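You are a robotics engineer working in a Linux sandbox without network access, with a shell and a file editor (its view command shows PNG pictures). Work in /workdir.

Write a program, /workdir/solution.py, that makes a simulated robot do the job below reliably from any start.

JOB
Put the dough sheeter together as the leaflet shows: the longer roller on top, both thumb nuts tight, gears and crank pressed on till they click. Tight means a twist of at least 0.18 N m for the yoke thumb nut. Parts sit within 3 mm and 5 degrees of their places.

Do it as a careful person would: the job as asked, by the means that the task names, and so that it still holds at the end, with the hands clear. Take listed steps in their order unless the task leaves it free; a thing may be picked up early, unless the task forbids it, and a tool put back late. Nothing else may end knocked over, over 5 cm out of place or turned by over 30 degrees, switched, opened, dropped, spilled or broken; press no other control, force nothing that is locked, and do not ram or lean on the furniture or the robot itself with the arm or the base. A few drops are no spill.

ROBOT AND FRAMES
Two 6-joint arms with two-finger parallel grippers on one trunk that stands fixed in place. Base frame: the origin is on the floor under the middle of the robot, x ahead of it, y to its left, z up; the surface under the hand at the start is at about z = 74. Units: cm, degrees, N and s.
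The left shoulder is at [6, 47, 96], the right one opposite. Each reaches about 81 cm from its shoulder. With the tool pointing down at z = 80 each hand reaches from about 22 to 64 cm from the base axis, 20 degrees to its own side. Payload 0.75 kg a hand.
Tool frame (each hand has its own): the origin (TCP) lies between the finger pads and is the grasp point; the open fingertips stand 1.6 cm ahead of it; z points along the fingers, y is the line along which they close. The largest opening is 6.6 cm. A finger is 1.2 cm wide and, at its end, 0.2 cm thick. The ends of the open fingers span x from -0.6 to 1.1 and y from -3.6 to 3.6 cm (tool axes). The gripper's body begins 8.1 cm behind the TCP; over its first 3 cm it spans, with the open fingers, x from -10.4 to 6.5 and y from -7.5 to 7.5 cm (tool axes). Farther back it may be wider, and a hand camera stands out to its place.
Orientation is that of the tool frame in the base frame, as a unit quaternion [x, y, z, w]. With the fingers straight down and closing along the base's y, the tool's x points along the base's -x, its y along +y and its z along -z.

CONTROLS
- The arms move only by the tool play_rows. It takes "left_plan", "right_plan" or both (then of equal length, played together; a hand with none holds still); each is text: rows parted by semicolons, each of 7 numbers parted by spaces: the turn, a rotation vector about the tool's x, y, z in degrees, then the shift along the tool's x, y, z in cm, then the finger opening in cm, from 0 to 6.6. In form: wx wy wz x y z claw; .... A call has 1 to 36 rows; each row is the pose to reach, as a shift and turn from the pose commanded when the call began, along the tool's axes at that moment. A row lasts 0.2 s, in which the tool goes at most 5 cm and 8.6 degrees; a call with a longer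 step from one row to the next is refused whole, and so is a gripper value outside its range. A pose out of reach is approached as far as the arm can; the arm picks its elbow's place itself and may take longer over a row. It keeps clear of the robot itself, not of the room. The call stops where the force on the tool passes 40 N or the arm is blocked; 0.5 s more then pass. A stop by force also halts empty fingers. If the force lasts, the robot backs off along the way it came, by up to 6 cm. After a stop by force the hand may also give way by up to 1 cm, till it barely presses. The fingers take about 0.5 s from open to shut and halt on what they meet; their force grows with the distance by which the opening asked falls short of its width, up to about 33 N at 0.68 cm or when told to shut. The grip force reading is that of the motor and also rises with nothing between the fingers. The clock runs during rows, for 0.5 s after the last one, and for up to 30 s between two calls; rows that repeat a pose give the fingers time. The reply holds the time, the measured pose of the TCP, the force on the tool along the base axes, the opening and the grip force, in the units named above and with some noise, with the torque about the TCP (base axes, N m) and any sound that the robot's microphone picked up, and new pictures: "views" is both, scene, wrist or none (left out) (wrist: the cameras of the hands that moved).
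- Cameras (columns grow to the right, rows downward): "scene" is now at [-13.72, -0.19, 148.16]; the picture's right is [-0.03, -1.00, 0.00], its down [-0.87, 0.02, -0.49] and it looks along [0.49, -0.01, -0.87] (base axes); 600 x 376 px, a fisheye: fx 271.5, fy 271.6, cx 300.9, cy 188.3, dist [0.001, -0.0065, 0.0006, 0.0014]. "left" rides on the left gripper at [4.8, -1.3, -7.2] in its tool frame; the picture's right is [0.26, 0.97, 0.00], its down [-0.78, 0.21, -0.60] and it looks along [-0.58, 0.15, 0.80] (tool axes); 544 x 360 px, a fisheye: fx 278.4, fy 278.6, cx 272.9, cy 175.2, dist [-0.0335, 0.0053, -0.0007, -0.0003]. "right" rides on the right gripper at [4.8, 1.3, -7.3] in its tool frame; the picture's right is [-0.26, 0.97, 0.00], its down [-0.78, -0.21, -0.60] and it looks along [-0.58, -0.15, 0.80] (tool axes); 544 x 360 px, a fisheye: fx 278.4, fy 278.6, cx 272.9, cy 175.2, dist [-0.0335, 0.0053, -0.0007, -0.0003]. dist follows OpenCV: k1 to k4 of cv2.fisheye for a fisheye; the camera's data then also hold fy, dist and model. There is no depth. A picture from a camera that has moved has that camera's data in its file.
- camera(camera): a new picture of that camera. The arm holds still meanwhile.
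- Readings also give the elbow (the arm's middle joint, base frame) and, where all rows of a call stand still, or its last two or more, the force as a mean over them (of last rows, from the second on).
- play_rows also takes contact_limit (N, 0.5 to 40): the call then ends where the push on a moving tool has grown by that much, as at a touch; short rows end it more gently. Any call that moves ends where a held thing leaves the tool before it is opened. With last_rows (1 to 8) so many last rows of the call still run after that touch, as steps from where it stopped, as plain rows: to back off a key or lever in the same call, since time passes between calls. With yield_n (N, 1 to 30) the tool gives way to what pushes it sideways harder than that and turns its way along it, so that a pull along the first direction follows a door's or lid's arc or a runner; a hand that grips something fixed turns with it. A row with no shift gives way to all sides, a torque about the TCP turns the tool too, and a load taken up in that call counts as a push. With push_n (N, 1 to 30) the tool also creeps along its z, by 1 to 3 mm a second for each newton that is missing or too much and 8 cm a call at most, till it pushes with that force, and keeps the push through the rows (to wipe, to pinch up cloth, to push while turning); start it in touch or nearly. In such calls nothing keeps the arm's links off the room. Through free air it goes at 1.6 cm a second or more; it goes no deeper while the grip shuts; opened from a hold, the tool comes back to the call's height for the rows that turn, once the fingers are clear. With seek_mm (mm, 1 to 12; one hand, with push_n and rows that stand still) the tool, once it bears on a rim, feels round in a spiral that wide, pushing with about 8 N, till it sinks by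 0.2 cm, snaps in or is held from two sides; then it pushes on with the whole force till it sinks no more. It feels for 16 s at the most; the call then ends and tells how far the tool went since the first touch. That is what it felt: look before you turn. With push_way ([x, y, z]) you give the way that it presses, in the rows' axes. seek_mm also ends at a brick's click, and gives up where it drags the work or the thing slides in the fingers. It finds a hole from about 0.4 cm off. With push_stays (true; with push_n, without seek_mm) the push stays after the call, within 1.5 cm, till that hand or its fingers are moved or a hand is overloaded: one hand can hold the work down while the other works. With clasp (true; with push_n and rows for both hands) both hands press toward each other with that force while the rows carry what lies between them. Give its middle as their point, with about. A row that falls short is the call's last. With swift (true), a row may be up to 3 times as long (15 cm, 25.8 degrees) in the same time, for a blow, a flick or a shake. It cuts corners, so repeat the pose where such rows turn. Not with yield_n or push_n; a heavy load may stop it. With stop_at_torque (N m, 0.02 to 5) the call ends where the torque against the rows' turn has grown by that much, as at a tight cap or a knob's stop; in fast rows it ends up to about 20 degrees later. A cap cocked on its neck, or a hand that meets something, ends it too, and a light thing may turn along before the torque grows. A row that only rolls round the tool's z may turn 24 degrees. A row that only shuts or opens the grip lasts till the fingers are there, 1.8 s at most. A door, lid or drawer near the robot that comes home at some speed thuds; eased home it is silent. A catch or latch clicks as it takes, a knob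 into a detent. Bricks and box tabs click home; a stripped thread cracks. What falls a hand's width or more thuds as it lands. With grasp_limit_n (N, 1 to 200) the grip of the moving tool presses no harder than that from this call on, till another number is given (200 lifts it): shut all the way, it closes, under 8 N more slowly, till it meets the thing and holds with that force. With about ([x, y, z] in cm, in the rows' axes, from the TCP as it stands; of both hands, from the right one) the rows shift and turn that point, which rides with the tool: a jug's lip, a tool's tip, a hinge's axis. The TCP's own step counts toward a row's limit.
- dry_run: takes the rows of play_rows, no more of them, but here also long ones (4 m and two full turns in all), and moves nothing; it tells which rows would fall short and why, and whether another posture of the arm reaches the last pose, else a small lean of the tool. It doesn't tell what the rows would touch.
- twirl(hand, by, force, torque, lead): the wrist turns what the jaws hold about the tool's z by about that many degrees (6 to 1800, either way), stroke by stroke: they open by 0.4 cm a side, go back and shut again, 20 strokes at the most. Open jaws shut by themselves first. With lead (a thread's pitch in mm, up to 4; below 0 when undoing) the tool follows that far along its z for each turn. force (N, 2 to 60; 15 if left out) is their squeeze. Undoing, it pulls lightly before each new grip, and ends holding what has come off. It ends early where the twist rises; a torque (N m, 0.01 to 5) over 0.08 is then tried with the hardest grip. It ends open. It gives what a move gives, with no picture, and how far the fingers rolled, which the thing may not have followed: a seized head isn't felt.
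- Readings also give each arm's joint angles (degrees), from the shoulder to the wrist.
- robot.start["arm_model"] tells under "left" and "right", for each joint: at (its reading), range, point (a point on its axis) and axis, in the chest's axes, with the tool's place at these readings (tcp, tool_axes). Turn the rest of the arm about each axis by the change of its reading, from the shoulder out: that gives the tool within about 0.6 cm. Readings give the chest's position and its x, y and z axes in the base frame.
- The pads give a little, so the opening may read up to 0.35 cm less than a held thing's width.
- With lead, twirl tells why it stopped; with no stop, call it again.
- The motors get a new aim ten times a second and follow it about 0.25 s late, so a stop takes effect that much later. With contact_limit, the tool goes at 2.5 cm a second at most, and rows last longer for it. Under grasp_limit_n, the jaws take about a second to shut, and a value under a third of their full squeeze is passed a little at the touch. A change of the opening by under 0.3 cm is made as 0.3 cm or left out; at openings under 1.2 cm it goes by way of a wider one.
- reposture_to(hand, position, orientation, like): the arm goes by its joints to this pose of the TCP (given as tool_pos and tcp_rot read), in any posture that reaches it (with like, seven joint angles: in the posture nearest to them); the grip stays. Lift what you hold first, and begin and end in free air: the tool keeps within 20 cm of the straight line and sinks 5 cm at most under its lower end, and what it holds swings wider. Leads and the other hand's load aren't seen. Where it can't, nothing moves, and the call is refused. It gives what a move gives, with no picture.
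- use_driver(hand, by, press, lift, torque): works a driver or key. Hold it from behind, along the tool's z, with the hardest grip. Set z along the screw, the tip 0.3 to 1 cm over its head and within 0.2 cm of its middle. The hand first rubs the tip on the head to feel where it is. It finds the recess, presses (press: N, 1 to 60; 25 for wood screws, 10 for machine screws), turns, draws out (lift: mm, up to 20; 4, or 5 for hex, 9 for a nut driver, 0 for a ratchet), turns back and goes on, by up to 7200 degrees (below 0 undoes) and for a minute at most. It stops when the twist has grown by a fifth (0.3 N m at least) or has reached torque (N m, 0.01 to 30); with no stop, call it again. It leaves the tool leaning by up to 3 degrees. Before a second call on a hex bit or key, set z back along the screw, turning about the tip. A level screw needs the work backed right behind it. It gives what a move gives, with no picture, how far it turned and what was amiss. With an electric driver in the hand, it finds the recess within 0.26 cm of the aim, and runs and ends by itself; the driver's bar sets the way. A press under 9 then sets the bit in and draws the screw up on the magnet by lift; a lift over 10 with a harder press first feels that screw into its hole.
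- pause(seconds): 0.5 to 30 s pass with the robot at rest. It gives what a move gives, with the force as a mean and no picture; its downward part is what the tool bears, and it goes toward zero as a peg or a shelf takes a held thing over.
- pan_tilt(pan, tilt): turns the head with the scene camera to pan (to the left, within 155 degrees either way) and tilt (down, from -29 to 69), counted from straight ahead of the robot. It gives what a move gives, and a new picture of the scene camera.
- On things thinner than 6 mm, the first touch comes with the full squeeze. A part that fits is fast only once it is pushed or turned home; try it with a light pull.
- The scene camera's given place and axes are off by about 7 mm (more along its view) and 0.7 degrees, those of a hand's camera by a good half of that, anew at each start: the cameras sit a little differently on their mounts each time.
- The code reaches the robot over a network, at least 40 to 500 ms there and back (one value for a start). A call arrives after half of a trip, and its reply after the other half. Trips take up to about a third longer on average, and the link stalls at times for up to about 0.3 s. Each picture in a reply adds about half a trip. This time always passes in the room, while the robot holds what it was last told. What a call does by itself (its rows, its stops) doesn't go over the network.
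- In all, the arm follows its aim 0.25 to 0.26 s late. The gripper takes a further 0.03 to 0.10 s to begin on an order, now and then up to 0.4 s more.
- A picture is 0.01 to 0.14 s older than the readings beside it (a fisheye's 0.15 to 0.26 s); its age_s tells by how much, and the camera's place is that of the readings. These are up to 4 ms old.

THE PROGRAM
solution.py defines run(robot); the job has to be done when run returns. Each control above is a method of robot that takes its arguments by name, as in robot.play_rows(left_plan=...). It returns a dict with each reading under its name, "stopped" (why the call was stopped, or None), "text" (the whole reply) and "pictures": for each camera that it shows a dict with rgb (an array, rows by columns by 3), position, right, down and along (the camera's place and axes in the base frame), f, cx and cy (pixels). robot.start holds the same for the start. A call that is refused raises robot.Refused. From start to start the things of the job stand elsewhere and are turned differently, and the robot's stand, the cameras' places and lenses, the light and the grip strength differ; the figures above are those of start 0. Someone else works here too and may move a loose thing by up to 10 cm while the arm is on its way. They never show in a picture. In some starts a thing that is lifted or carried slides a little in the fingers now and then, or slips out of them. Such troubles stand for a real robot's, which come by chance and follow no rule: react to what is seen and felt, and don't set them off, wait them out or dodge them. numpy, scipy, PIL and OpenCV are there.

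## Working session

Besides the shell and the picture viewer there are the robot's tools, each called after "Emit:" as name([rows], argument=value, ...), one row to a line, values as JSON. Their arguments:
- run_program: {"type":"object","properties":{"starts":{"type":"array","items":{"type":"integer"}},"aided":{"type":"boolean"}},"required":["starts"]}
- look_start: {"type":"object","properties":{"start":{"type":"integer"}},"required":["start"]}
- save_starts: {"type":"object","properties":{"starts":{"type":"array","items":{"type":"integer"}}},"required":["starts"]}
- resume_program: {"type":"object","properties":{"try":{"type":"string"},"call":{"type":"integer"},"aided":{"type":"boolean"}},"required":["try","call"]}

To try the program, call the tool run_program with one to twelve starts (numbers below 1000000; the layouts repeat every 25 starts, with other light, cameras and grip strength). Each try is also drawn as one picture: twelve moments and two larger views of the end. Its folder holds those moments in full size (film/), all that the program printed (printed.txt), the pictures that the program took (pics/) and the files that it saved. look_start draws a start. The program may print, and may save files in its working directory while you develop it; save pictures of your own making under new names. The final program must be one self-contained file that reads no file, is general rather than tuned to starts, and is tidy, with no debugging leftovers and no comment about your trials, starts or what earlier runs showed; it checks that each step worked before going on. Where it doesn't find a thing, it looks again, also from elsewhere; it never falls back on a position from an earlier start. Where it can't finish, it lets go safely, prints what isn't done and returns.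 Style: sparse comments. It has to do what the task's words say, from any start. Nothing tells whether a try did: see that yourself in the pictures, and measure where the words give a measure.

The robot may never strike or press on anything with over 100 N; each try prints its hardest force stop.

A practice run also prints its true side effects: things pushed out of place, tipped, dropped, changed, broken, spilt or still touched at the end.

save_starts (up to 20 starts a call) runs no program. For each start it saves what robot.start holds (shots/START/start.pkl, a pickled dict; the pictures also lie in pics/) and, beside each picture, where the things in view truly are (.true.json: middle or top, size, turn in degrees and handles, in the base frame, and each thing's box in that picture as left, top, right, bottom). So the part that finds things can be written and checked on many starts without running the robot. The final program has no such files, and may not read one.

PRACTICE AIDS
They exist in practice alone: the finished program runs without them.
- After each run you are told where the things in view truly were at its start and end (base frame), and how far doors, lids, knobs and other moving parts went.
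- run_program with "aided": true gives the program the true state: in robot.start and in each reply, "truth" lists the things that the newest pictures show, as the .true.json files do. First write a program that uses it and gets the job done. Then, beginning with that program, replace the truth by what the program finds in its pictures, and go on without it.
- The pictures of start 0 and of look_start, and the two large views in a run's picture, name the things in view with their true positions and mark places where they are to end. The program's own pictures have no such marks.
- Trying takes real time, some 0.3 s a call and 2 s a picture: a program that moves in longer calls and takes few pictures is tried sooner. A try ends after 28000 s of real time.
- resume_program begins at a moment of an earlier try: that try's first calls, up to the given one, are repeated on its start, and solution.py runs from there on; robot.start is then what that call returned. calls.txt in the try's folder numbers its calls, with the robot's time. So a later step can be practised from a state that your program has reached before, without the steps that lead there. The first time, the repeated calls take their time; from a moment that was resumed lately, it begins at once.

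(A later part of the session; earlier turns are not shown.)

```bash
cd /workdir; cat src/40_arm.py src/50_room.py src/55_calib.py
```

```text
# ---------------------------------------------------------------- the arms

OPEN = 6.6
PARKED = np.array([-5, -35, 122, 0, 80, 0.0])
# How far the joints give to weight (degrees per N m) and to friction (degrees, and more per N m).
SAG = np.array([0, 0.135, 0.15, 0.5, 0.3, 0])
STICK = np.array([0.13, 0.35, 0.25, 0.17, 0.2, 0.25])
STICK_LOADED = np.array([0, 0.05, 0.06, 0, 0, 0])
GIVE = np.array([0.97, 0.15, 0.2, 0.75, 0.5, 2])
SCATTER = np.array([0.05, 0.12, 0.15, 0.12, 0.12, 0.15])


class Stopped(Setback):
    pass


class Arm:
    """One arm. Its readings are off by constant joint offsets, which the calibration finds."""

    def __init__(self, robot, hand, side):
        self.robot, self.hand, self.side = robot, hand, side
        self.nominal = Chain(side, shift(robot.start['chest position']) @ shift([6, -47 * side, 0]))
        self.chain = self.nominal
        self.offsets = np.zeros(6)
        axes = [[-0.2562 * side, 0.9666, 0], [-0.776, -0.2057 * side, -0.5962], [-0.5762, -0.1528 * side, 0.8029]]
        self.design_mount = self.mount = twist(untwist(rigid(np.transpose(axes), [4.84, 1.27 * side, -7.26])))
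        self.opening, self.load = OPEN, 0.0
        self.learned = np.zeros((2, 6))
        self.finger_shapes, self.sounds = {}, []
        self.lens = View(robot.start['pictures'][hand])
        self.note(robot.start)
        self.aim, self.lost = None, True

    def note(self, reply):
        """Takes in a reply; the joint angles are sharpened with the other rounded readings."""
        self.reply = reply
        self.sounds += re.findall(r'^heard: (.*)', reply.get('text', ''), re.M)
        q = np.delete(np.array(self.reading('joint angles'), float), 2)
        tool = self.nominal.tool(q)
        turn = Rotation.from_quat(self.reading('tcp_rot')) * Rotation.from_matrix(tool[:3, :3]).inv()
        miss = np.r_[self.reading('tool_pos') - tool[:3, 3], turn.as_rotvec(degrees=True)]
        noise = np.repeat([0.012, 0.05], 3)
        A = self.nominal.jacobian(q) / noise[:, None]
        self.read = q + np.linalg.solve(A.T @ A + np.eye(6) / 0.035 ** 2, A.T @ (miss / noise))

    def reading(self, name):
        return np.array(self.reply[f'{self.hand}_{name}'])

    @property
    def q(self):
        return self.read + self.offsets

    @property
    def tool(self):
        return self.chain.tool(self.q)

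    @property
    def width(self):
        return float(self.reading('width'))

    def fingers(self):
        gap = round(self.width, 2)
        if gap not in self.finger_shapes:
            self.finger_shapes = {gap: fingers_shape(gap)}
        return self.finger_shapes[gap]

    def look(self):
        picture = self.robot.camera(camera=self.hand)['pictures'][self.hand]
        return View(picture, self.tool @ self.mount, [(self.fingers(), self.tool)])

    def reposed(self, read, view):
        """An earlier picture, placed by the present calibration."""
        tool = self.chain.tool(read + self.offsets)
        view.pose, view.screens = tool @ self.mount, [(view.screens[0][0], tool)]
        return view

    def lead(self, q, way):
        """How far the aim has to run ahead of joints that move one way (+1 or -1)."""
        torques = self.chain.weight_torques(q, self.load)
        return (way * (STICK + STICK_LOADED * np.abs(torques)) - SAG * torques
                + np.where(way > 0, self.learned[1], self.learned[0]))

    def slack_aim(self):
        """The aim that leaves the arm where it stands, with no pull on its friction."""
        return self.read + (self.lead(self.q, np.ones(6)) + self.lead(self.q, -np.ones(6))) / 2

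    def resume(self):
        """Gives the arm a known aim, where it stands. It has to be in free air."""
        aim = self.slack_aim()
        T = self.nominal.tool(aim)
        self.note(self.robot.reposture_to(
            hand=self.hand, position=T[:3, 3].tolist(), like=np.insert(aim, 2, 0).tolist(),
            orientation=Rotation.from_matrix(T[:3, :3]).as_quat().tolist()))
        self.aim, self.lost = aim, False

    def send(self, steps, **options):
        """Plays poses relative to the present aim."""
        rows = ';'.join(' '.join(f'{v:.4f}' for v in (*d[3:], *d[:3], self.opening)) for d in untwist(steps))
        self.note(self.robot.play_rows(**{f'{self.hand}_plan': rows}, **options))
        return self.reply['stopped']

    def play(self, aims, **options):
        """Plays aims for the joints, with more rows between those that lie too far apart."""
        aims = np.vstack([self.aim, aims])
        T = self.nominal.tool(aims)
        d = untwist(inverse(T[:-1]) @ T[1:])
        turns = np.abs(np.diff(aims, axis=0))
        parts = np.where(turns[:, :5].any(1), np.maximum(norm(d[:, :3], axis=1) / 4.7, norm(d[:, 3:], axis=1) / 8.2), turns[:, 5] / 23)
        rows = np.vstack([np.linspace(a, b, int(n) + 2)[1:] for a, b, n in zip(aims, aims[1:], parts)])
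        for batch in np.array_split(rows, -(-len(rows) // 36)):
            stopped = self.send(inverse(self.nominal.tool(self.aim)) @ self.nominal.tool(batch), **options)
            self.aim = self.read.copy() if stopped else batch[-1]
            if stopped:
                self.lost = True
                raise Stopped(f'the {self.hand} arm stopped: {stopped}')

    def follow(self, path, pace=3.5, rest=0, extra=0.0, **options):
        """Follows joint angles at pace (cm a row), with the aim led by what weight and friction take."""
        path = np.vstack([self.q, path])
        T = self.chain.tool(path)
        d = untwist(inverse(T[:-1]) @ T[1:])
        cost = np.max([norm(d[:, :3], axis=1), norm(d[:, 3:], axis=1) / 2.1, np.abs(np.diff(path, axis=0)).max(1) / 3], 0)
        clock = np.r_[0, np.cumsum(cost / pace + 1e-9)]
        rows = int(clock[-1] + min(clock[-1], 1.5)) + 1
        speed = np.minimum(1, (np.minimum(np.arange(rows), np.arange(rows)[::-1]) + 1) / 2.5)
        times = np.r_[0, np.cumsum(speed)] / speed.sum() * clock[-1]
        path = np.column_stack([np.interp(times, clock, angles) for angles in path.T])
        leads = self.lead(path, 1), self.lead(path, -1)
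        lead, anchor, way, aims = self.aim - self.read, path[0], np.zeros(6), []
        for k in range(1, len(path)):
            moves = np.abs(path[k] - anchor) > 0.03
            way = np.where(moves, np.sign(path[k] - anchor), way)
            anchor = np.where(moves, path[k], anchor)
            wanted = np.where(moves, np.where(way > 0, leads[0][k], leads[1][k]) + extra, lead)
            if k == 1 and np.abs(wanted - lead).max() > 0.5:
                aims.append(path[0] - self.offsets + lead + 0.75 * (wanted - lead))
            lead = wanted
            aims.append(anchor - self.offsets + lead)
        self.play(aims + aims[-1:] * rest, **options)
        return way

    def learn(self, goal, way):
        miss = np.clip(goal - self.q, -0.5, 0.5)
        self.learned += 0.2 * miss * [way < 0, way > 0]

    def settle(self, goal, tolerance, axes=np.eye(3), point=TIP, tries=6):
        """Nudges joints until a point of the tool is within tolerance (shift and turn, along axes) of its goal."""
        extra = np.zeros((2, 6))
        for _ in range(tries):
            tool = self.tool
            turn = untwist(goal @ inverse(tool))[3:]
            miss = np.r_[(carry(goal, point) - carry(tool, point)) @ axes, turn @ axes] / tolerance
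            if np.abs(miss).max() < 1:
                return True
            J = self.chain.jacobian(self.q)
            J = np.r_[axes.T @ (J[:3] + np.radians(np.cross(J[3:].T, tool[:3, :3] @ point)).T), axes.T @ J[3:]]
            J /= np.asarray(tolerance)[:, None]
            choices = []
            for used in lattice(*[[0, 1]] * 6)[1:]:
                A = J * used
                step = np.linalg.solve(A.T @ A + 0.3 * np.eye(6), A.T @ miss)
                step[np.abs(step) < 0.035] = 0
                noise = ((J * SCATTER * (step != 0)) ** 2).sum()
                choices.append((((J @ step - miss) ** 2).sum() + 0.3 * noise + 1e3 * (not step.any()), step))
            step = min(choices, key=lambda choice: choice[0])[1]
            wanted = self.q + step
            way = self.follow([wanted], extra=np.where(step > 0, extra[1], extra[0]))
            extra += np.clip(wanted - self.q, -0.6, 0.6) * [way < 0, way > 0]
        return False

    def slide(self, goal, pace=1.5, **options):
        """Moves the tool straight to a pose."""
        path = self.chain.joints(glide(self.tool, goal))
        if slack(path).min() < -4 or np.abs(np.diff(np.vstack([self.q, path]), axis=0)).max() > 25:
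            raise Setback(f'the {self.hand} arm cannot go straight there')
        return path[-1], self.follow(path, pace, **options)

    def push(self, force, at):
        """Presses from where the arm stands with a force (N, base axes) through a point. Returns the force felt."""
        J = self.chain.jacobian(self.q)
        moment = np.cross(at - self.tool[:3, 3], force) / 100
        aim = self.slack_aim() + GIVE * (np.degrees(J[:3]).T @ force / 100 + J[3:].T @ moment)
        self.play([(self.aim + aim) / 2, aim, aim, aim])
        return -self.reading('mean force')

    def heard(self, *words):
        return any(word in sound for sound in self.sounds for word in words)

    def grip(self, opening, force=200):
        self.opening = float(np.clip(opening, 0, OPEN))
        if self.send(np.array([EYE]), grasp_limit_n=force):
            self.aim, self.lost = self.read.copy(), True


# ---------------------------------------------------------------- keeping clear

TABLE = 74.0
CLUTTER = 4.6


@dataclass
class Bulk:
    """A box, or a cylinder along its z."""
    pose: np.ndarray
    half: np.ndarray
    round: bool = False

    def at(self, T):
        return Bulk(T @ self.pose, self.half, self.round)


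def crate(xs, ys, zs):
    ends = np.array([xs, ys, zs], float)
    return Bulk(shift(ends.mean(1)), np.abs(ends[:, 1] - ends[:, 0]) / 2)


def rod(radius, a, b):
    a, b = np.asarray(a, float), np.asarray(b, float)
    along = unit(b - a)
    across = unit(np.cross(along, X if abs(along[0]) < 0.9 else Y))
    return Bulk(rigid(np.column_stack([across, np.cross(along, across), along]), (a + b) / 2),
                np.array([radius, 1e3, norm(b - a) / 2]), True)


def frame_bulk():
    bulk = [crate((-6, 6), (-10, 10), (0, 1.7)), crate((-4, -3.2), (-6.6, 6.6), (0, 4.3)),
            crate((0, 7.05), (-6.6, 6.6), (-0.4, 0)).at(shift([3.2, 0, 8.9]) @ spin(Y, -14))]
    for s in SIDES:
        ys = (s * 6.6, s * 8.2)
        bulk += [crate((-4, 4), ys, (0, SLOT_FLOOR))] + [crate((t * 1.25, t * 4), ys, (0, POST_TOP)) for t in SIDES]
        bulk += [rod(0.3, (x, s * CHEEK, 14), (x, s * CHEEK, top)) for x, top in ((-STUD, STUD_TOP), (STUD, 15.8))]
    return bulk


def leaflet_bulk():
    return [crate((-0.4, 10), (-21.3, 21.3), (-0.5, 30)).at(BOARD)]


def skin(corners, step):
    """Points on the faces of a solid, given by its corners as block() orders them."""
    c = np.reshape(corners, (2, 2, 2, 3))
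    counts = [int(norm(np.diff(c, axis=k), axis=-1).max() / step) + 2 for k in range(3)]
    t = lattice(*[np.linspace(0, 1, n) for n in counts])
    t = t[((t == 0) | (t == 1)).any(1)]
    u, v, w = (np.c_[1 - t[:, k], t[:, k]] for k in range(3))
    return np.einsum('ni,nj,nk,ijkc->nc', u, v, w, c)


class Body:
    """Small balls on the hand and on what it holds, in tool axes, grouped for a quick first test."""

    def __init__(self, opening, held=None):
        balls = [(skin(block(*size), 1.0), 0.45) for size in (
            ((-1.9, 1.9), (-7.5, 7.5), (-10.2, -7.4)), ((4.3, 6.4), (-2.1, 2.1), (-9, -7.3)),
            ((1.9, 4.3), (-1.3, 1.3), (-8.9, -8.2)), ((-10.6, -5.8), (-2.2, 2.2), (-14, -9)),
            ((-5.8, 2.4), (-2, 2), (-14, -10)), ((-3.3, 2.6), (-3.8, 3.8), (-17.5, -12.5)),
            ((-2.8, 2.9), (opening / 2 + 0.8, opening / 2 + 2.7), (-7.4, -4.2)),
            ((-2.8, 2.9), (-opening / 2 - 2.7, -opening / 2 - 0.8), (-7.4, -4.2)))]
        for side in SIDES:
            blade = finger_solids(opening, side)[0].reshape(3, 4, 3)
            for levels, step, radius in ((blade[:2], 0.4, 0.03), (blade[1:], 0.7, 0.2)):
                balls.append((skin(np.stack(levels, 1), step), radius))
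        if held is not None:
            balls.append((held, 0.1))
        balls = np.vstack([np.c_[points, np.full(len(points), radius)] for points, radius in balls])
        groups = [balls]
        while len(groups) < 96:
            group = groups.pop(int(np.argmax([len(g) * np.ptp(g[:, :3], axis=0).max() for g in groups])))
            order = group[:, np.ptp(group[:, :3], axis=0).argmax()].argsort()
            groups += np.array_split(group[order], 2)
        most = max(map(len, groups))
        self.balls = np.array([np.resize(g, (most, 4)) for g in groups])
        self.centres = self.balls[..., :3].mean(1)
        self.radii = (norm(self.balls[..., :3] - self.centres[:, None], axis=2) + self.balls[..., 3]).max(1)


@functools.lru_cache(maxsize=None)
def hand_body(opening):
    return Body(opening)


class Obstacles:
    def __init__(self, bulk):
        self.back = inverse(np.array([b.pose for b in bulk]))
        self.half = np.array([b.half for b in bulk])
        self.round = np.array([b.round for b in bulk])

    def distance(self, points, which):
        """From points (n, m, 3) to the n bulks named by which."""
        p = np.abs(carry(self.back[which], points))
        p[..., 0] = np.where(self.round[which, None], np.hypot(p[..., 0], p[..., 1]), p[..., 0])
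        p -= self.half[which, None]
        return norm(np.maximum(p, 0), axis=-1) + np.minimum(p.max(-1), 0)

    def nearest(self, points):
        """From each point to the nearest bulk."""
        flat, every = points.reshape(1, -1, 3), np.arange(len(self.half))
        chunks = np.array_split(flat, flat.shape[1] * len(every) // 200000 + 1, axis=1)
        return np.concatenate([self.distance(chunk, every).min(0) for chunk in chunks]).reshape(points.shape[:-1])

    def hides(self, eye, points, grow):
        """Whether the box round any bulk, grown a little, lies between the eye and each point."""
        start = carry(self.back, eye)[:, None]
        half = np.where(self.round[:, None], self.half[:, [0, 0, 2]], self.half)[:, None] + grow
        rate = 1 / (carry(self.back, points) - start + 1e-9)
        a, b = (-half - start) * rate, (half - start) * rate
        return (np.minimum(a, b).max(-1, initial=0) < np.maximum(a, b).min(-1, initial=1)).any(0)

    def hand_gap(self, body, tools, enough):
        gaps = np.full(len(tools), float(enough))
        for first in range(0, len(tools), 32):
            T = tools[first:first + 32]
            every = np.arange(len(self.half))
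            near = every[self.distance(carry(T, -6 * Z)[None], every).min(1) < 24 + enough]
            centres = carry(T, body.centres).reshape(1, -1, 3)
            rough = self.distance(centres, near).reshape(len(near), len(T), len(body.radii)) - body.radii
            sure = (rough + 2 * body.radii).min((0, 2), initial=enough)
            which, k, group = np.nonzero(rough < sure[:, None])
            balls = body.balls[group]
            fine = self.distance(carry(T[k], balls[..., :3]), near[which]) - balls[..., 3]
            np.minimum.at(gaps, first + k, fine.min(1))
        return gaps

    def gap(self, chain, body, q, enough=3.0):
        """The least distance of hand, wrist and forearm to anything, for each posture."""
        _, _, elbow, *_, tool = chain.links(np.reshape(q, (-1, 6)))
        spine = carry(elbow, np.linspace(0, FOREARM, 9)[:, None] * Z)
        return np.minimum(self.nearest(spine).min(1) - 4.2, self.hand_gap(body, tool, enough))


def arm_bulk(arm):
    _, upper, elbow, wrist, *_, tool = arm.chain.links(arm.q)
    return [rod(5, upper[:3, 3], elbow[:3, 3]), rod(5, elbow[:3, 3], carry(wrist, np.zeros(3))),
            crate((-11, 7), (-8, 8), (-25, 3)).at(tool)]


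def joint_line(a, b):
    return np.linspace(a, b, int((np.abs(b - a) / [1.5, 1.5, 2, 4, 4, 7]).max()) + 2)


def find_route(chain, body, obstacles, start, goal, margin, rng):
    """Joint angles from start to goal through free air, with the gap at each."""
    ends = obstacles.gap(chain, body, [start, goal], margin + 2)
    places = chain.tool([start, goal])[:, :3, 3]
    if ends[1] < 0:
        raise Setback('there is no room for the hand')

    def leg(a, b):
        path = joint_line(a, b)
        away = norm(chain.tool(path)[:, None, :3, 3] - places, axis=2)
        needed = np.minimum(margin, (ends - 0.15 + 0.25 * away).min(1))
        if (obstacles.gap(chain, body, path[::4], margin) < needed[::4]).any():
            return None
        gaps = obstacles.gap(chain, body, path, margin + 2)
        return (path, gaps) if (gaps >= needed).all() else None

    nodes, legs = np.array([start, goal]), {}
    for wide in (0, 0.3, 0.6, 1, 1.5):
        if wide:
            share = np.clip(rng.uniform(-0.25, 1.25, (40, 1)), 0, 1)
            q = start + share * (goal - start)
            lift = wide * (rng.uniform(0, 25, (40, 1)) * Z + rng.normal(0, 5, (40, 3)))
            q = np.where(rng.random((40, 1)) < 0.5, chain.joints(shift(lift) @ chain.tool(q)),
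                         q + wide * (rng.normal(0, 12, (40, 6)) - 20 * np.eye(6)[1]))
            q = q[slack(q) > 0]
            nodes = np.vstack([nodes, q[obstacles.gap(chain, body, q, margin) >= margin]]) if len(q) else nodes
        cost = travel(nodes[:, None], nodes[None]) + 0.3
        for (i, j), found in legs.items():
            cost[i, j] = np.inf if found is None else cost[i, j]
        for _ in range(40):
            ahead = cost[:, 1].copy()
            ahead[1] = 0
            for _ in range(3):
                ahead = np.minimum(ahead, (cost + ahead).min(1))
            if not np.isfinite(ahead[0]):
                break
            stops = [0]
            while stops[-1] != 1:
                stops.append(int((cost[stops[-1]] + ahead).argmin()))
            for pair in zip(stops, stops[1:]):
                if pair not in legs:
                    legs[pair] = leg(*nodes[list(pair)])
                if legs[pair] is None:
                    cost[pair] = np.inf
                    break
            else:
                return [np.concatenate(part) for part in zip(*(legs[pair] for pair in zip(stops, stops[1:])))]
    raise Setback('there is no free way for the arm')


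# ---------------------------------------------------------------- calibration

FRAME_MIDDLE = shift(9 * Z)


def whitener(information, floor):
    """Scales a pose error to unit spread, given a fit's information and the least spread to expect."""
    covariance = 2 * np.linalg.inv(information + 1e-2 * np.eye(6)) + np.diag(np.repeat(floor, 3) ** 2)
    return np.linalg.inv(np.linalg.cholesky(covariance))


class Calibration:
    """Finds the frame's place and each arm's joint offsets, camera mount and footing from the hand cameras."""

    ARM_SPREAD = np.r_[1.2, 0.6, 0.6, 3, 3, 4, 0.35, 0.35, 0.7, 0.3, 0.3, 0.3, 0.1, 0.1, 0.1, 0.25, 0.25, 0.01]

    def __init__(self, arms, frame):
        self.arms, self.first_guess, self.frame = arms, frame, frame
        self.spread = np.r_[1.5, 1.5, 0.1, 2.5, np.tile(self.ARM_SPREAD, 2)]
        self.x = np.zeros(len(self.spread))
        self.sightings = {arm: [] for arm in arms}
        self.mounts = {}

    def frame_of(self, x):
        return self.first_guess @ shift(x[:3]) @ spin(Z, x[3])

    def arm_of(self, x, arm):
        offsets, mount, base = x[4:].reshape(2, 3, 6)[self.arms.index(arm)]
        return offsets, arm.design_mount @ twist(mount), Chain(arm.side, arm.nominal.base @ twist(base))

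    def seen_from(self, x, arm, reads):
        offsets, mount, chain = self.arm_of(x, arm)
        return inverse(chain.tool(reads + offsets) @ mount) @ self.frame_of(x) @ FRAME_MIDDLE

    def misses(self, x, arm):
        if not self.sightings[arm]:
            return np.zeros((0, 6))
        reads, seen, weights = map(np.array, zip(*self.sightings[arm]))
        return np.einsum('nij,nj->ni', weights, untwist(inverse(seen) @ self.seen_from(x, arm, reads)))

    def residuals(self, x):
        parts = [x / self.spread] + [self.misses(x, arm).ravel() for arm in self.arms]
        for arm, (fingers, weight) in self.mounts.items():
            parts.append(weight @ untwist(inverse(fingers) @ inverse(self.arm_of(x, arm)[1])))
        return np.concatenate(parts)

    def solve(self):
        for loss in ('soft_l1', 'cauchy'):
            found = least_squares(self.residuals, self.x, x_scale=self.spread, loss=loss, f_scale=3, max_nfev=25, ftol=1e-4)
            self.x = found.x
        self.information = found.jac.T @ found.jac
        self.frame = self.frame_of(self.x)
        for arm in self.arms:
            arm.offsets, arm.mount, arm.chain = self.arm_of(self.x, arm)

    def agreeing(self, arm):
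        return int((norm(self.misses(self.x, arm), axis=1) < 6).sum())

    def see_fingers(self, arm, views):
        """In the mean of many pictures only the fingers stay sharp."""
        view = views[0].copy(arm.design_mount, np.mean([v.rgb for v in views], 0).astype(np.uint8))
        shape, steps = arm.fingers(), np.arange(-1.5, 1.51, 0.15)
        moves = shift(lattice(steps[3:-3], steps[3:-3], steps) @ arm.design_mount[:3, :3].T)
        fit = max((fit_edges([view], shape, T, np.repeat([0.3, 0.4], 3), T, reaches=(6, 4, 3, 2))
                   for T in rank_moves(view, shape, EYE, moves, spread=7)), key=lambda fit: fit.support)
        if fit.quality > 0.45:
            self.mounts[arm] = inverse(view.pose) @ fit.pose, whitener(fit.information, [0.015, 0.05])
            arm.mount = inverse(self.mounts[arm][0])

    def see_frame(self, arm, read, view, shape, others=(), wide=False):
        guesses = [self.frame]
        if wide:
            turns = np.arange(-10, 10.1, 0.8)
            moves = view.pose @ twist(lattice([0], [0], [0], turns, turns, [-5, -2.5, 0, 2.5, 5])) @ inverse(view.pose)
            guesses = rank_moves(view, shape, self.frame, moves, others)
        fit = max((fit_edges([view], shape, T, np.repeat([1.5, 4] if wide else [0.2, 0.5], 3), T @ FRAME_MIDDLE, others,
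                             (7, 5, 3, 2) if wide else (3, 2)) for T in guesses), key=lambda fit: fit.support)
        if fit.quality > 0.5 and fit.support > 80:
            self.sightings[arm].append((read, inverse(view.pose) @ fit.pose @ FRAME_MIDDLE,
                                        whitener(fit.information, [0.025, 0.07])))
        return fit

    def most_telling(self, arm, postures, count):
        """Picks postures whose pictures of the frame would fix the unknowns best, at little travel."""
        reads = postures - arm.offsets
        now = inverse(self.seen_from(self.x, arm, reads))
        A = np.stack([untwist(now @ self.seen_from(self.x + 1e-3 * step, arm, reads)) * 1e3
                      for step in np.diag(self.spread)], -1) / np.repeat([0.05, 0.2], 3)[:, None]
        information, last, chosen = np.eye(len(self.x)), arm.q, []
        for _ in range(count):
            gain = np.linalg.slogdet(np.eye(6) + A @ np.linalg.inv(information) @ A.transpose(0, 2, 1))[1]
            i = (gain - 0.35 * travel(last, postures) - 1e3 * (travel(postures[:, None], np.array([last] + chosen)).min(1) < 0.5)).argmax()
            information, last = information + A[i].T @ A[i], postures[i]
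            chosen.append(last)
        return min(itertools.permutations(chosen),
                   key=lambda order: travel(np.array((arm.q,) + order[:-1]), np.array(order)).sum())
```

```bash
cd /workdir; cat src/60_kinds.py src/65_spot.py
```

```text
# ---------------------------------------------------------------- the parts

SPARE = 0.7
MAKESHIFT = 14
TILTS = np.arange(-60, 61, 7.5)
LEANING = (TILTS / 30) ** 2


def grip_poses(point, closing, toward, tilts, slant=0.5):
    """Tool poses with the fingertips at a point, tilted about the line that they close along."""
    upright = rigid(np.column_stack([np.cross(closing, toward), closing, toward]), point)
    back = shift(-slant * np.abs(np.sin(np.radians(tilts)))[:, None] * toward)
    return back @ upright @ spin(Y, tilts) @ shift(-TIP)


def turns_about(axis, step):
    return spin(axis, np.arange(0, 360, step))


def products(a, b):
    return (a[:, None] @ b[None]).reshape(-1, 4, 4)


def flips(height):
    return np.array([EYE, shift(height * Z) @ spin(X, 180)])


@dataclass
class Grips:
    """Tool poses in a part's axes, with the part's width between the fingers and a cost for each."""
    tools: np.ndarray
    widths: np.ndarray
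    costs: np.ndarray

    def __post_init__(self):
        self.widths, self.costs = (np.broadcast_to(a, self.tools.shape[:-2]) for a in (self.widths, self.costs))

    def __getitem__(self, i):
        return Grips(self.tools[i], self.widths[i], self.costs[i])

    def __add__(self, other):
        return Grips(*map(np.concatenate, zip(vars(self).values(), vars(other).values())))

    def __len__(self):
        return len(self.tools)

    def gaps(self, obstacles, pose, spare, enough):
        gaps = np.zeros(len(self))
        for width in np.unique(self.widths):
            same = self.widths == width
            gaps[same] = obstacles.hand_gap(hand_body(round(width + spare, 1)), pose @ self.tools[same], enough)
        return gaps


NO_GRIPS = Grips(np.zeros((0, 4, 4)), 0, 0)


class Kind:
    """What parts of one kind have in common.

    turns are the moves that leave a part the same to the fingers, rests the ways it can lie on the table.
    """

    def __init__(self, name, colour, shape, bulk, turns, rests, grips=(), weight=0.03, painted=None):
        self.name, self.colour, self.shape, self.bulk, self.turns, self.weight = name, colour, shape, bulk, turns, weight
        self.painted = painted or shape.solids
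        self.solid = Obstacles(bulk)
        self.outline = shape.points[::max(1, len(shape.points) // 400)]
        corners = np.vstack(shape.solids)
        self.rests = [shift(-np.r_[carry(T, shape.centre)[:2], carry(T, corners)[:, 2].min()]) @ T for T in rests]
        grips = sum(grips, NO_GRIPS)
        self.grips = grips[grips.gaps(self.solid, EYE, 0.5, 0.1) > 0.05]

    def alike(self, a, b):
        d = untwist(inverse(a) @ b @ self.turns)
        return ((norm(d[:, :3], axis=1) < 1) & (norm(d[:, 3:], axis=1) < 21)).any()

    def upright(self, pose):
        return (pose @ self.turns)[:, 2, :3].dot(self.rests[0][2, :3]).max() > 0.95

    def holds_firmly(self, tool):
        """Whether a tool pose is much like one of the grips that serve at the seat."""
        proper = products(self.turns, self.grips.tools[self.grips.costs < MAKESHIFT])
        return ((norm(carry(proper, TIP) - carry(tool, TIP), axis=1) < 0.8) & (np.abs(proper[:, :3, 1] @ tool[:3, 1]) > 0.95)).any()

    def makeshift_grips(self, tools):
        """Those of any tool poses that would hold the part, centred on it, and dearer the less square they are."""
        line = np.arange(-3.2, 3.21, 0.08)
        points = carry(tools, TIP - 0.2 * Z + line[:, None] * Y)
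        inside = self.solid.nearest(points) < 0
        ends = np.c_[inside.argmax(1), len(line) - 1 - inside[:, ::-1].argmax(1)]
        touches = np.take_along_axis(points, ends[..., None], 1)
        normals = unit(np.stack([self.solid.nearest(touches + 0.2 * a) - self.solid.nearest(touches - 0.2 * a)
                                 for a in np.eye(3)], -1))
        slant = angle_between(normals * [[-1], [1]], tools[:, None, :3, 1]).max(1)
        tools = tools @ shift(line[ends].mean(1)[:, None] * Y)
        x, y, z = np.moveaxis(carry(inverse(tools), self.outline[::2]) - TIP, -1, 0)
        widths = 2 * np.where((z < 0.1) & (np.abs(x) < 0.7 - 0.35 * z), np.abs(y) + 0.1 * z, 0).max(1)
        grips = Grips(tools, np.ceil(4 * widths) / 4, MAKESHIFT + slant / 2.5 + norm(touches.mean(1) - self.shape.centre, axis=1))
        return grips[inside.any(1) & (slant < 47) & (widths > 0.3) & (widths < OPEN - SPARE - 0.25)]


HALF_TURNS = turns_about(Z, 180)


def bearing_kind(name, colour, height, top, bottom, level):
    grips = [Grips(grip_poses(level * Z, X, -Z, TILTS), 2.3, LEANING)]
    grips += [Grips(grip_poses(height / 2 * Z, closing, -Z, np.arange(45, 316, 15), 0) @ shift(height / 5 * Z), width, 5)
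              for closing, width in ((X, 2.3), (Y, 3.6))]
    bulk = [crate((-1.15, 1.15), (-1.2, 1.2), (0, height))] + [crate((s * 0.87, s * 1.15), (-1.8, 1.8), (0, height)) for s in SIDES]
    same = top == bottom
    return Kind(name, colour, bearing_shape(height, top, bottom), bulk,
                products(HALF_TURNS, flips(height)) if same else HALF_TURNS,
                [EYE, spin(Y, 90), spin(X, 90)] + [spin(X, 180)] * (not same), grips)


def roller_kind(name, end):
    grips = [Grips(grip_poses([-deep, 0, along], s * Y, -X, TILTS[2:-2], 0), 3.6, LEANING[2:-2] + along ** 2 + 6 * (0.6 - deep))
             for s in SIDES for along in (-1.5, 0, 1.5) for deep in (0.3, 0.6)]
    bulk = [rod(1.8, -BARREL * Z, BARREL * Z), rod(0.6, -JOURNAL * Z, end * Z)]
    return Kind(name, 'steel', roller_shape(end), bulk, turns_about(Z, 7.5), [spin(X, 90)], grips, weight=0.3)


def yoke_kind():
    grips = [Grips(grip_poses([0, y, 0.22], X, -Z, TILTS), 1.8, LEANING + abs(y)) for y in (0, -1.5, 1.5)]
    grips += [Grips(grip_poses(0.5 * (Z - X), s * Z, -X, TILTS[::2]), 1.0, 4) for s in SIDES]
    return Kind('yoke', 'green', yoke_shape(), [crate((-0.9, 0.9), (-4, 4), (0, 1))], products(HALF_TURNS, flips(1)),
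                [EYE, spin(Y, 90)], grips)


def nut_kind():
    grips = [Grips(grip_poses(0.25 * Z, X, -Z, TILTS, 0.4), 2.5, LEANING),
             Grips(grip_poses(0.6 * Z - 0.4 * X, Z, -X, TILTS[8:9]), 1.2, MAKESHIFT)]
    return Kind('thumb nut', 'brass', nut_shape(), [rod(1.26, (0, 0, 0), 1.2 * Z)], products(turns_about(Z, 15), flips(1.2)),
                [EYE, spin(X, 90)], grips)


def gear_kind(name, colour):
    grips = [Grips(grip_poses(1.2 * Z, X, -Z, TILTS), 2.06, LEANING / 2),
             Grips(grip_poses(1.7 * Z, X, -Z, np.array([-100, -90, -75, 75, 90, 100]), 0) @ shift(0.4 * Z), 2.06, 4),
             Grips(grip_poses(0.45 * Z, X, -Z, np.arange(-180, 180, 15), 0) @ shift(0.25 * Z), 4.3, MAKESHIFT)]
    return Kind(name, colour, gear_shape(), [rod(2.17, (0, 0, 0), 0.95 * Z), rod(1.03, 0.95 * Z, 2.2 * Z)],
                turns_about(Z, 12), [EYE, spin(X, 180), spin(X, 132), spin(X, 90)], grips)


def crank_kind():
    steep = np.arange(0, 91, 7.5)
    grips = [Grips(grip_poses([0, 0.3 * t, level], s * X, -Z, -s * t * steep), 2.1, 8 * (level - 0.65) + (steep / 60) ** 2)
             for s in SIDES for t in SIDES for level in (0.65, 0.85)]
    grips += [Grips(grip_poses([3, 0.55 * t, 0.25], s * Z, t * Y, TILTS), 0.5, MAKESHIFT + LEANING) for s in SIDES for t in SIDES]
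    grips += [Grips(grip_poses([6, 0, level], s * X, -Z, np.arange(-135, 136, 15), 0) @ shift(0.45 * Z), 1.88, MAKESHIFT + level / 4)
              for s in SIDES for level in (2, 3.5)]
    bulk = [rod(1.06, (0, 0, 0), 1.4 * Z), crate((0, 6.9), (-0.75, 0.75), (0, 0.5)), rod(0.95, (6, 0, 0.5), (6, 0, 6))]
    shape = crank_shape()
    return Kind('crank', 'wood', shape, bulk, EYE[None], [spin(X, 90) @ spin(Z, -1), spin(X, -90) @ spin(Z, 1), EYE],
                grips, weight=0.07, painted=shape.solids[2:])


def make_kinds():
    rest = rest_shape()
    kinds = [bearing_kind('bottom bearing', 'brass', 1.4, 1, 0, 0.25), bearing_kind('middle bearing', 'white', 3.7, 1, 1, 2.15),
             bearing_kind('top bearing', 'black', 3.4, 0, 1, 2.15), roller_kind('lower roller', 10.75),
             roller_kind('upper roller', 12.25), yoke_kind(), nut_kind(), gear_kind('white gear', 'white'),
             gear_kind('red gear', 'red'), crank_kind(),
             Kind('roller rest', 'wood', rest, [crate(*np.c_[s.min(0), s.max(0)]) for s in rest.solids], HALF_TURNS, [EYE])]
    return {kind.name: kind for kind in kinds}


@dataclass(eq=False)
class Part:
    kind: Kind
    pose: np.ndarray
    grasp: np.ndarray = None
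    seat: 'Seat' = None
    clarity: float = 0

    @property
    def centre(self):
        return carry(self.pose, self.kind.shape.centre)

    def matches(self, other):
        return other.kind is self.kind and self.kind.alike(self.pose, other.pose)


@dataclass(eq=False)
class Catch:
    """A rim on which a part may snag, so far short of its seat.

    The part passes it leaning by a twist, and feels for the way by swaying; both are in the frame's axes.
    """
    distance: float
    sways: np.ndarray
    lean: np.ndarray = 0


@dataclass(eq=False)
class Seat:
    """Where a part belongs, in the frame's axes.

    It goes in along way, is guided for the last depth cm and is let go at one of the shorts.
    """
    name: str
    kind: Kind
    pose: np.ndarray
    way: np.ndarray
    depth: float
    catches: list
    shorts: tuple = (0,)
    turns: np.ndarray = None

    def short_by(self, distance):
        return shift(-np.asarray(distance, float)[..., None] * self.way) @ self.pose


def make_seats(kinds):
    """In the leaflet's order."""
    x, y, z, roll, pitch, yaw = np.eye(6)

    def pair(name, place, level, top, last=None, **more):
        return [Seat(f'{word} {name}', kinds[name], shift([place, s * CHEEK, level]) @ spin(Z, 90), -Z, top - level,
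                     [Catch(top - level, np.array([x, y, 6 * yaw]))] + ([last(s)] if last else []), **more)
                for word, s in (('left', 1), ('right', -1))]

    def barrel_end(side):
        return Catch(1.7, np.array([0.5 * x, y, 6 * roll]), side * (0.25 * y + 1.5 * roll))

    def pin(side):
        return Catch(1.0, np.array([x, 0.5 * y + np.degrees(0.5 / STUD) * yaw, 0 * x]))

    def roller(name, level):
        return [Seat(name, kinds[name], shift(level * Z) @ spin(X, 90), -Z, POST_TOP + 1.8 - level,
                     [Catch(1.7, np.array([0.5 * x, y, 3 * yaw]))])]

    def on_shaft(name, place, level, depth, *catches, **more):
        return [Seat(name, kinds[name], shift([0, place, level]) @ spin(X, 90), Y, depth,
                     [Catch(depth, np.array([x, z, 6 * pitch])), *catches], **more)]

    teeth = Catch(0.95, np.array([45 * pitch, 0.5 * z, 0.5 * x]))
    drops = tuple(np.arange(0, 3.6, 0.35))
    return (pair('bottom bearing', 0, SLOT_FLOOR, POST_TOP, shorts=drops) + roller('lower roller', LOWER_AXIS)
            + pair('middle bearing', 0, LOWER_AXIS, POST_TOP, barrel_end) + roller('upper roller', UPPER_AXIS)
            + pair('top bearing', 0, UPPER_AXIS, POST_TOP, barrel_end)
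            + pair('yoke', 0, POST_TOP, STUD_TOP, pin) + pair('thumb nut', -STUD, POST_TOP + 1, STUD_TOP)
            + on_shaft('white gear', -JOURNAL, LOWER_AXIS, 2.0) + on_shaft('red gear', -JOURNAL, UPPER_AXIS, 3.5, teeth)
            + on_shaft('crank', -JOURNAL - 2.2, UPPER_AXIS, 1.3, turns=turns_about(Z, 15)))


# ---------------------------------------------------------------- finding parts in a picture

# Mean and spread of redness, blueness and lightness, as logarithms and against the table's colour.
COLOURS = {'table': ((0, 0, -0.1), (0.022, 0.032, 0.3)), 'brass': ((0.15, -0.7, -0.5), (0.07, 0.25, 0.35)),
           'white': ((-0.07, 0.19, -0.1), (0.035, 0.055, 0.33)), 'black': ((-0.08, 0.24, -1.4), (0.05, 0.1, 0.35)),
           'green': ((-0.55, 0, -0.55), (0.15, 0.08, 0.3)), 'red': ((0.9, 0.2, -1.2), (0.25, 0.12, 0.4)),
           'wood': ((0.15, -0.05, -0.6), (0.04, 0.06, 0.35))}
YAWS = turns_about(Z, 10)


def colour_shares(rgb, table):
    """How likely each pixel is of each colour; most of the pixels marked by table must show the table."""
    tone = np.log(cv2.GaussianBlur(rgb.astype(np.float32), (0, 0), 0.7) + 8)
    red, green, blue = np.moveaxis(tone - np.median(tone[table], 0), 2, 0)
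    look = np.stack([red - 0.97 * green, blue - 1.1 * green, green], -1)
    odds = {name: (1 + (((look - np.float32(mean)) / np.float32(spread)) ** 2).sum(-1) / 6) ** -4.5 / float(np.prod(spread))
            for name, (mean, spread) in COLOURS.items()}
    total = sum(odds.values())
    shares = {name: odd / total for name, odd in odds.items()}
    return shares | {'steel': shares['white'] + shares['black'], 'bare': shares['table'] * np.clip(2.8 * green + 1.8, 0.15, 1)}


def fatten(mask, pixels):
    return cv2.dilate(mask.astype(np.uint8), np.ones((2 * pixels + 1,) * 2, np.uint8)) > 0


def paint(size, outlines):
    mask = np.zeros(size[::-1], np.uint8)
    for pixels in outlines:
        cv2.fillConvexPoly(mask, cv2.convexHull((8 * pixels).astype(np.int32)), 1, cv2.LINE_8, 3)
    return mask


class Glance:
    """What a picture shows of the table top; free marks the pixels of it that no known part accounts for."""

    def __init__(self, view, top, scenery):
        self.view, self.top, self.free, self.scenery = view, top, top.copy(), list(scenery)
        self.shares = colour_shares(view.rgb, top)

    def silhouette(self, solids, T):
        if angle_between(carry(T, solids[0].mean(0)) - self.view.eye, self.view.pose[:3, 2]) > 80:
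            solids = []
        return paint(self.view.size, (self.view.pixels(carry(T, corners)) for corners in solids)) > 0

    def account_for(self, part):
        self.free &= ~fatten(self.silhouette(part.kind.shape.solids, part.pose), 3)
        self.scenery.append((part.kind.shape, part.pose))

    def shown(self, points):
        pixels = self.view.pixels(points)
        return self.view.inside(pixels) & self.view.lookup(self.top, pixels)

    def scale(self, point):
        return self.view.focal[0] / norm(point - self.view.eye)

    def clarity(self, part):
        """Pixels per cm, less for a part that is cut off."""
        return self.scale(part.centre) * self.shown(carry(part.pose, part.kind.outline)).mean() ** 2

    def evidence(self, kind):
        return (self.shares[kind.colour] - self.shares['bare'] * (0.3 if kind.colour == 'steel' else 1)) * self.free

    def agreement(self, part):
        """How far the part's colour fills what is free of its silhouette (-1 to 1), and the sum of that."""
        mask = self.silhouette(part.kind.painted, part.pose)
        total = self.evidence(part.kind)[mask].sum()
        return total / ((mask & self.free).sum() + 0.1 * mask.sum() + 1), total

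    def surround(self, part):
        """How much of what lies round the part is table."""
        mask = self.silhouette(part.kind.shape.solids, part.pose)
        ring = fatten(mask, 3 + int(0.6 * self.scale(part.centre))) & ~fatten(mask, 2) & self.free
        return (self.shares['table'] + self.shares['wood'] * (part.kind.colour == 'steel'))[ring].sum() / (ring.sum() + 1)

    def blobs(self, colour):
        """The middles of the patches of a colour, the largest first."""
        mask = cv2.morphologyEx(((self.shares[colour] > 0.6) & self.free).astype(np.uint8), cv2.MORPH_OPEN, np.ones((3, 3)))
        _, labels, stats, middles = cv2.connectedComponentsWithStats(mask)
        for i in 1 + np.argsort(-stats[1:, cv2.CC_STAT_AREA]):
            scale = self.scale(self.view.on_level(middles[i], TABLE))
            if scale > 5.5 and self.free[labels == i].sum() > (1.2 * scale) ** 2:
                yield middles[i]

    def match(self, kind, poses, reach):
        """Slides each pose over the table to where its silhouette covers most of its colour."""
        view, evidence = self.view, self.evidence(kind)
        middles = carry(poses, np.vstack(kind.painted).mean(0))
        reach = int(reach * self.scale(middles[0])) + 1
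        outlines = [view.pixels(carry(poses, corners)) for corners in kind.painted]
        scores, moved = [], []
        for k, (T, middle) in enumerate(zip(poses, middles)):
            every = np.vstack([pixels[k] for pixels in outlines])
            corner, size = np.floor(every.min(0)), np.ptp(every, axis=0).astype(int) + 2
            window = cv2.warpAffine(evidence, np.c_[np.eye(2), reach - corner], size + 2 * reach, flags=cv2.INTER_NEAREST)
            template = paint(size, (pixels[k] - corner for pixels in outlines)).astype(np.float32)
            _, score, _, at = cv2.minMaxLoc(cv2.matchTemplate(window, template, cv2.TM_CCORR))
            scores.append(score)
            moved.append(shift(view.on_level(view.pixels(middle) + at - reach, middle[2]) - middle) @ T)
        return np.array(scores), np.array(moved)

    def guesses(self, kind, pixel, level):
        """Unlike poses of a kind that would explain the patch at a pixel."""
        found = []
        for rest in kind.rests:
            poses = YAWS @ rest
            middles = carry(poses, np.vstack(kind.painted).mean(0))
            poses = shift(self.view.on_level(pixel, level + middles[0, 2]) - middles) @ poses
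            scores, poses = self.match(kind, self.match(kind, poses, 0.6 * kind.shape.radius)[1], 0.4)
            peaks = (scores >= np.roll(scores, 1)) & (scores >= np.roll(scores, -1))
            found += zip(scores[peaks], poses[peaks])
        found.sort(key=lambda guess: -guess[0])
        unlike = []
        for score, T in found:
            if score > 0.7 * found[0][0] and len(unlike) < 8 and not any(kind.alike(T, other) for other in unlike):
                unlike.append(T)
        return unlike

    def refine(self, kind, T):
        about = shift(carry(T, kind.shape.centre))
        if kind.colour == 'steel':
            axes = about @ rigid(np.column_stack([T[:3, 2], np.cross(Z, T[:3, 2]), Z]))
            steps = lattice(np.arange(-3, 3.1, 0.25), np.arange(-2, 2.1, 0.2), [0], [0], [0], np.arange(-6, 6.1, 2))
            starts = rank_moves(self.view, kind.shape, T, axes @ twist(steps) @ inverse(axes), self.scenery, keep=2)
        else:
            starts = [T]
        return max((fit_edges([self.view], kind.shape, T, [0.3, 0.3, 0.04, 0.2, 0.2, 6], about, self.scenery, (5, 3, 2))
                    for T in starts), key=lambda fit: fit.quality)

    def best(self, candidates, favourite=None):
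        """The part that colour and edges bear out best, of some pairs of kind and pose; None if none will do."""
        judged = []
        for kind, T in candidates + ([(favourite.kind, favourite.pose)] if favourite else []):
            fit = self.refine(kind, T)
            part = Part(kind, fit.pose)
            judged.append((part, fit.quality, *self.agreement(part)))
        most = max([1] + [total for *_, total in judged])

        def merit(entry):
            part, quality, _, total = entry
            same = favourite is not None and favourite.matches(part)
            return quality + total / most + 0.06 * part.kind.upright(part.pose) + 0.08 * same

        judged.sort(key=merit, reverse=True)
        self.judged = [(e[0], round(merit(e), 2), round(e[1], 2), round(float(e[2]), 2), round(float(self.surround(e[0])), 2)) for e in judged[:4]]  # dbg
        for part, quality, agreement, _ in judged[:1]:
            part.clarity = self.clarity(part) * quality
            known = favourite is not None and favourite.matches(part)
            if (quality > 0.5 - 0.08 * known and agreement > (0.3 if known or part.kind.shape.radius > 6 else 0.45)
                    and (known or (part.clarity > 2.2 and self.surround(part) > 0.55))):
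                return part

    def find(self, pixel, kinds, favourite=None):
        if kinds[0].colour == 'steel':
            return self.roller(pixel, kinds, favourite)
        return self.best([(kind, T) for kind in kinds for T in self.guesses(kind, pixel, TABLE)], favourite)

    def roller(self, pixel, kinds, favourite):
        """A roller at a patch of steel. Wood beside it puts it on its rest, and its shaft tells which it is."""
        found = self.best([] if favourite else [(kinds[0], T) for T in self.guesses(kinds[0], pixel, TABLE + 0.4)[:2]], favourite)
        if found is None:
            return None
        view, T = self.view, found.pose
        along, across = T[:3, 2], np.cross(Z, T[:3, 2])
        middle = T[:3, 3]
        beside = [view.pixels(middle + np.arange(-4, 4.1)[:, None] * along + side * across - 1.2 * Z) for side in (-2.8, 2.8)]
        raised = max(view.lookup(self.shares['wood'], pixels).mean() for pixels in beside) > 0.5
        T = shift(view.on_level(view.pixels(middle), TABLE + 1.8 + 0.78 * raised) - middle) @ T
        if favourite:
            return self.best([(favourite.kind, T)])
        found.pose = T = self.refine(kinds[0], T).pose
        steps, ends = np.arange(JOURNAL, 13.5, 0.1), []
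        for side in SIDES:
            points = T[:3, 3] + side * steps[:, None, None] * T[:3, 2] + np.arange(-0.36, 0.37, 0.06)[:, None] * across
            gleam = view.lookup(self.shares['steel'], view.pixels(points)).max(1)
            ends.append(steps[np.r_[0, np.cumsum(gleam[:-1] - 0.5)].argmax()] if self.shown(points[:38]).all() else 99)
        self.ends = np.round(ends, 1)  # dbg
        for kind in kinds:
            if abs(max(ends) - np.vstack(kind.shape.solids)[:, 2].max() - 0.1) < 0.5 and min(ends) < JOURNAL + 0.9:
                return self.best([(kind, T @ spin(Y, 180 * (ends[1] > ends[0])))])
        self.account_for(found)
        return None
```

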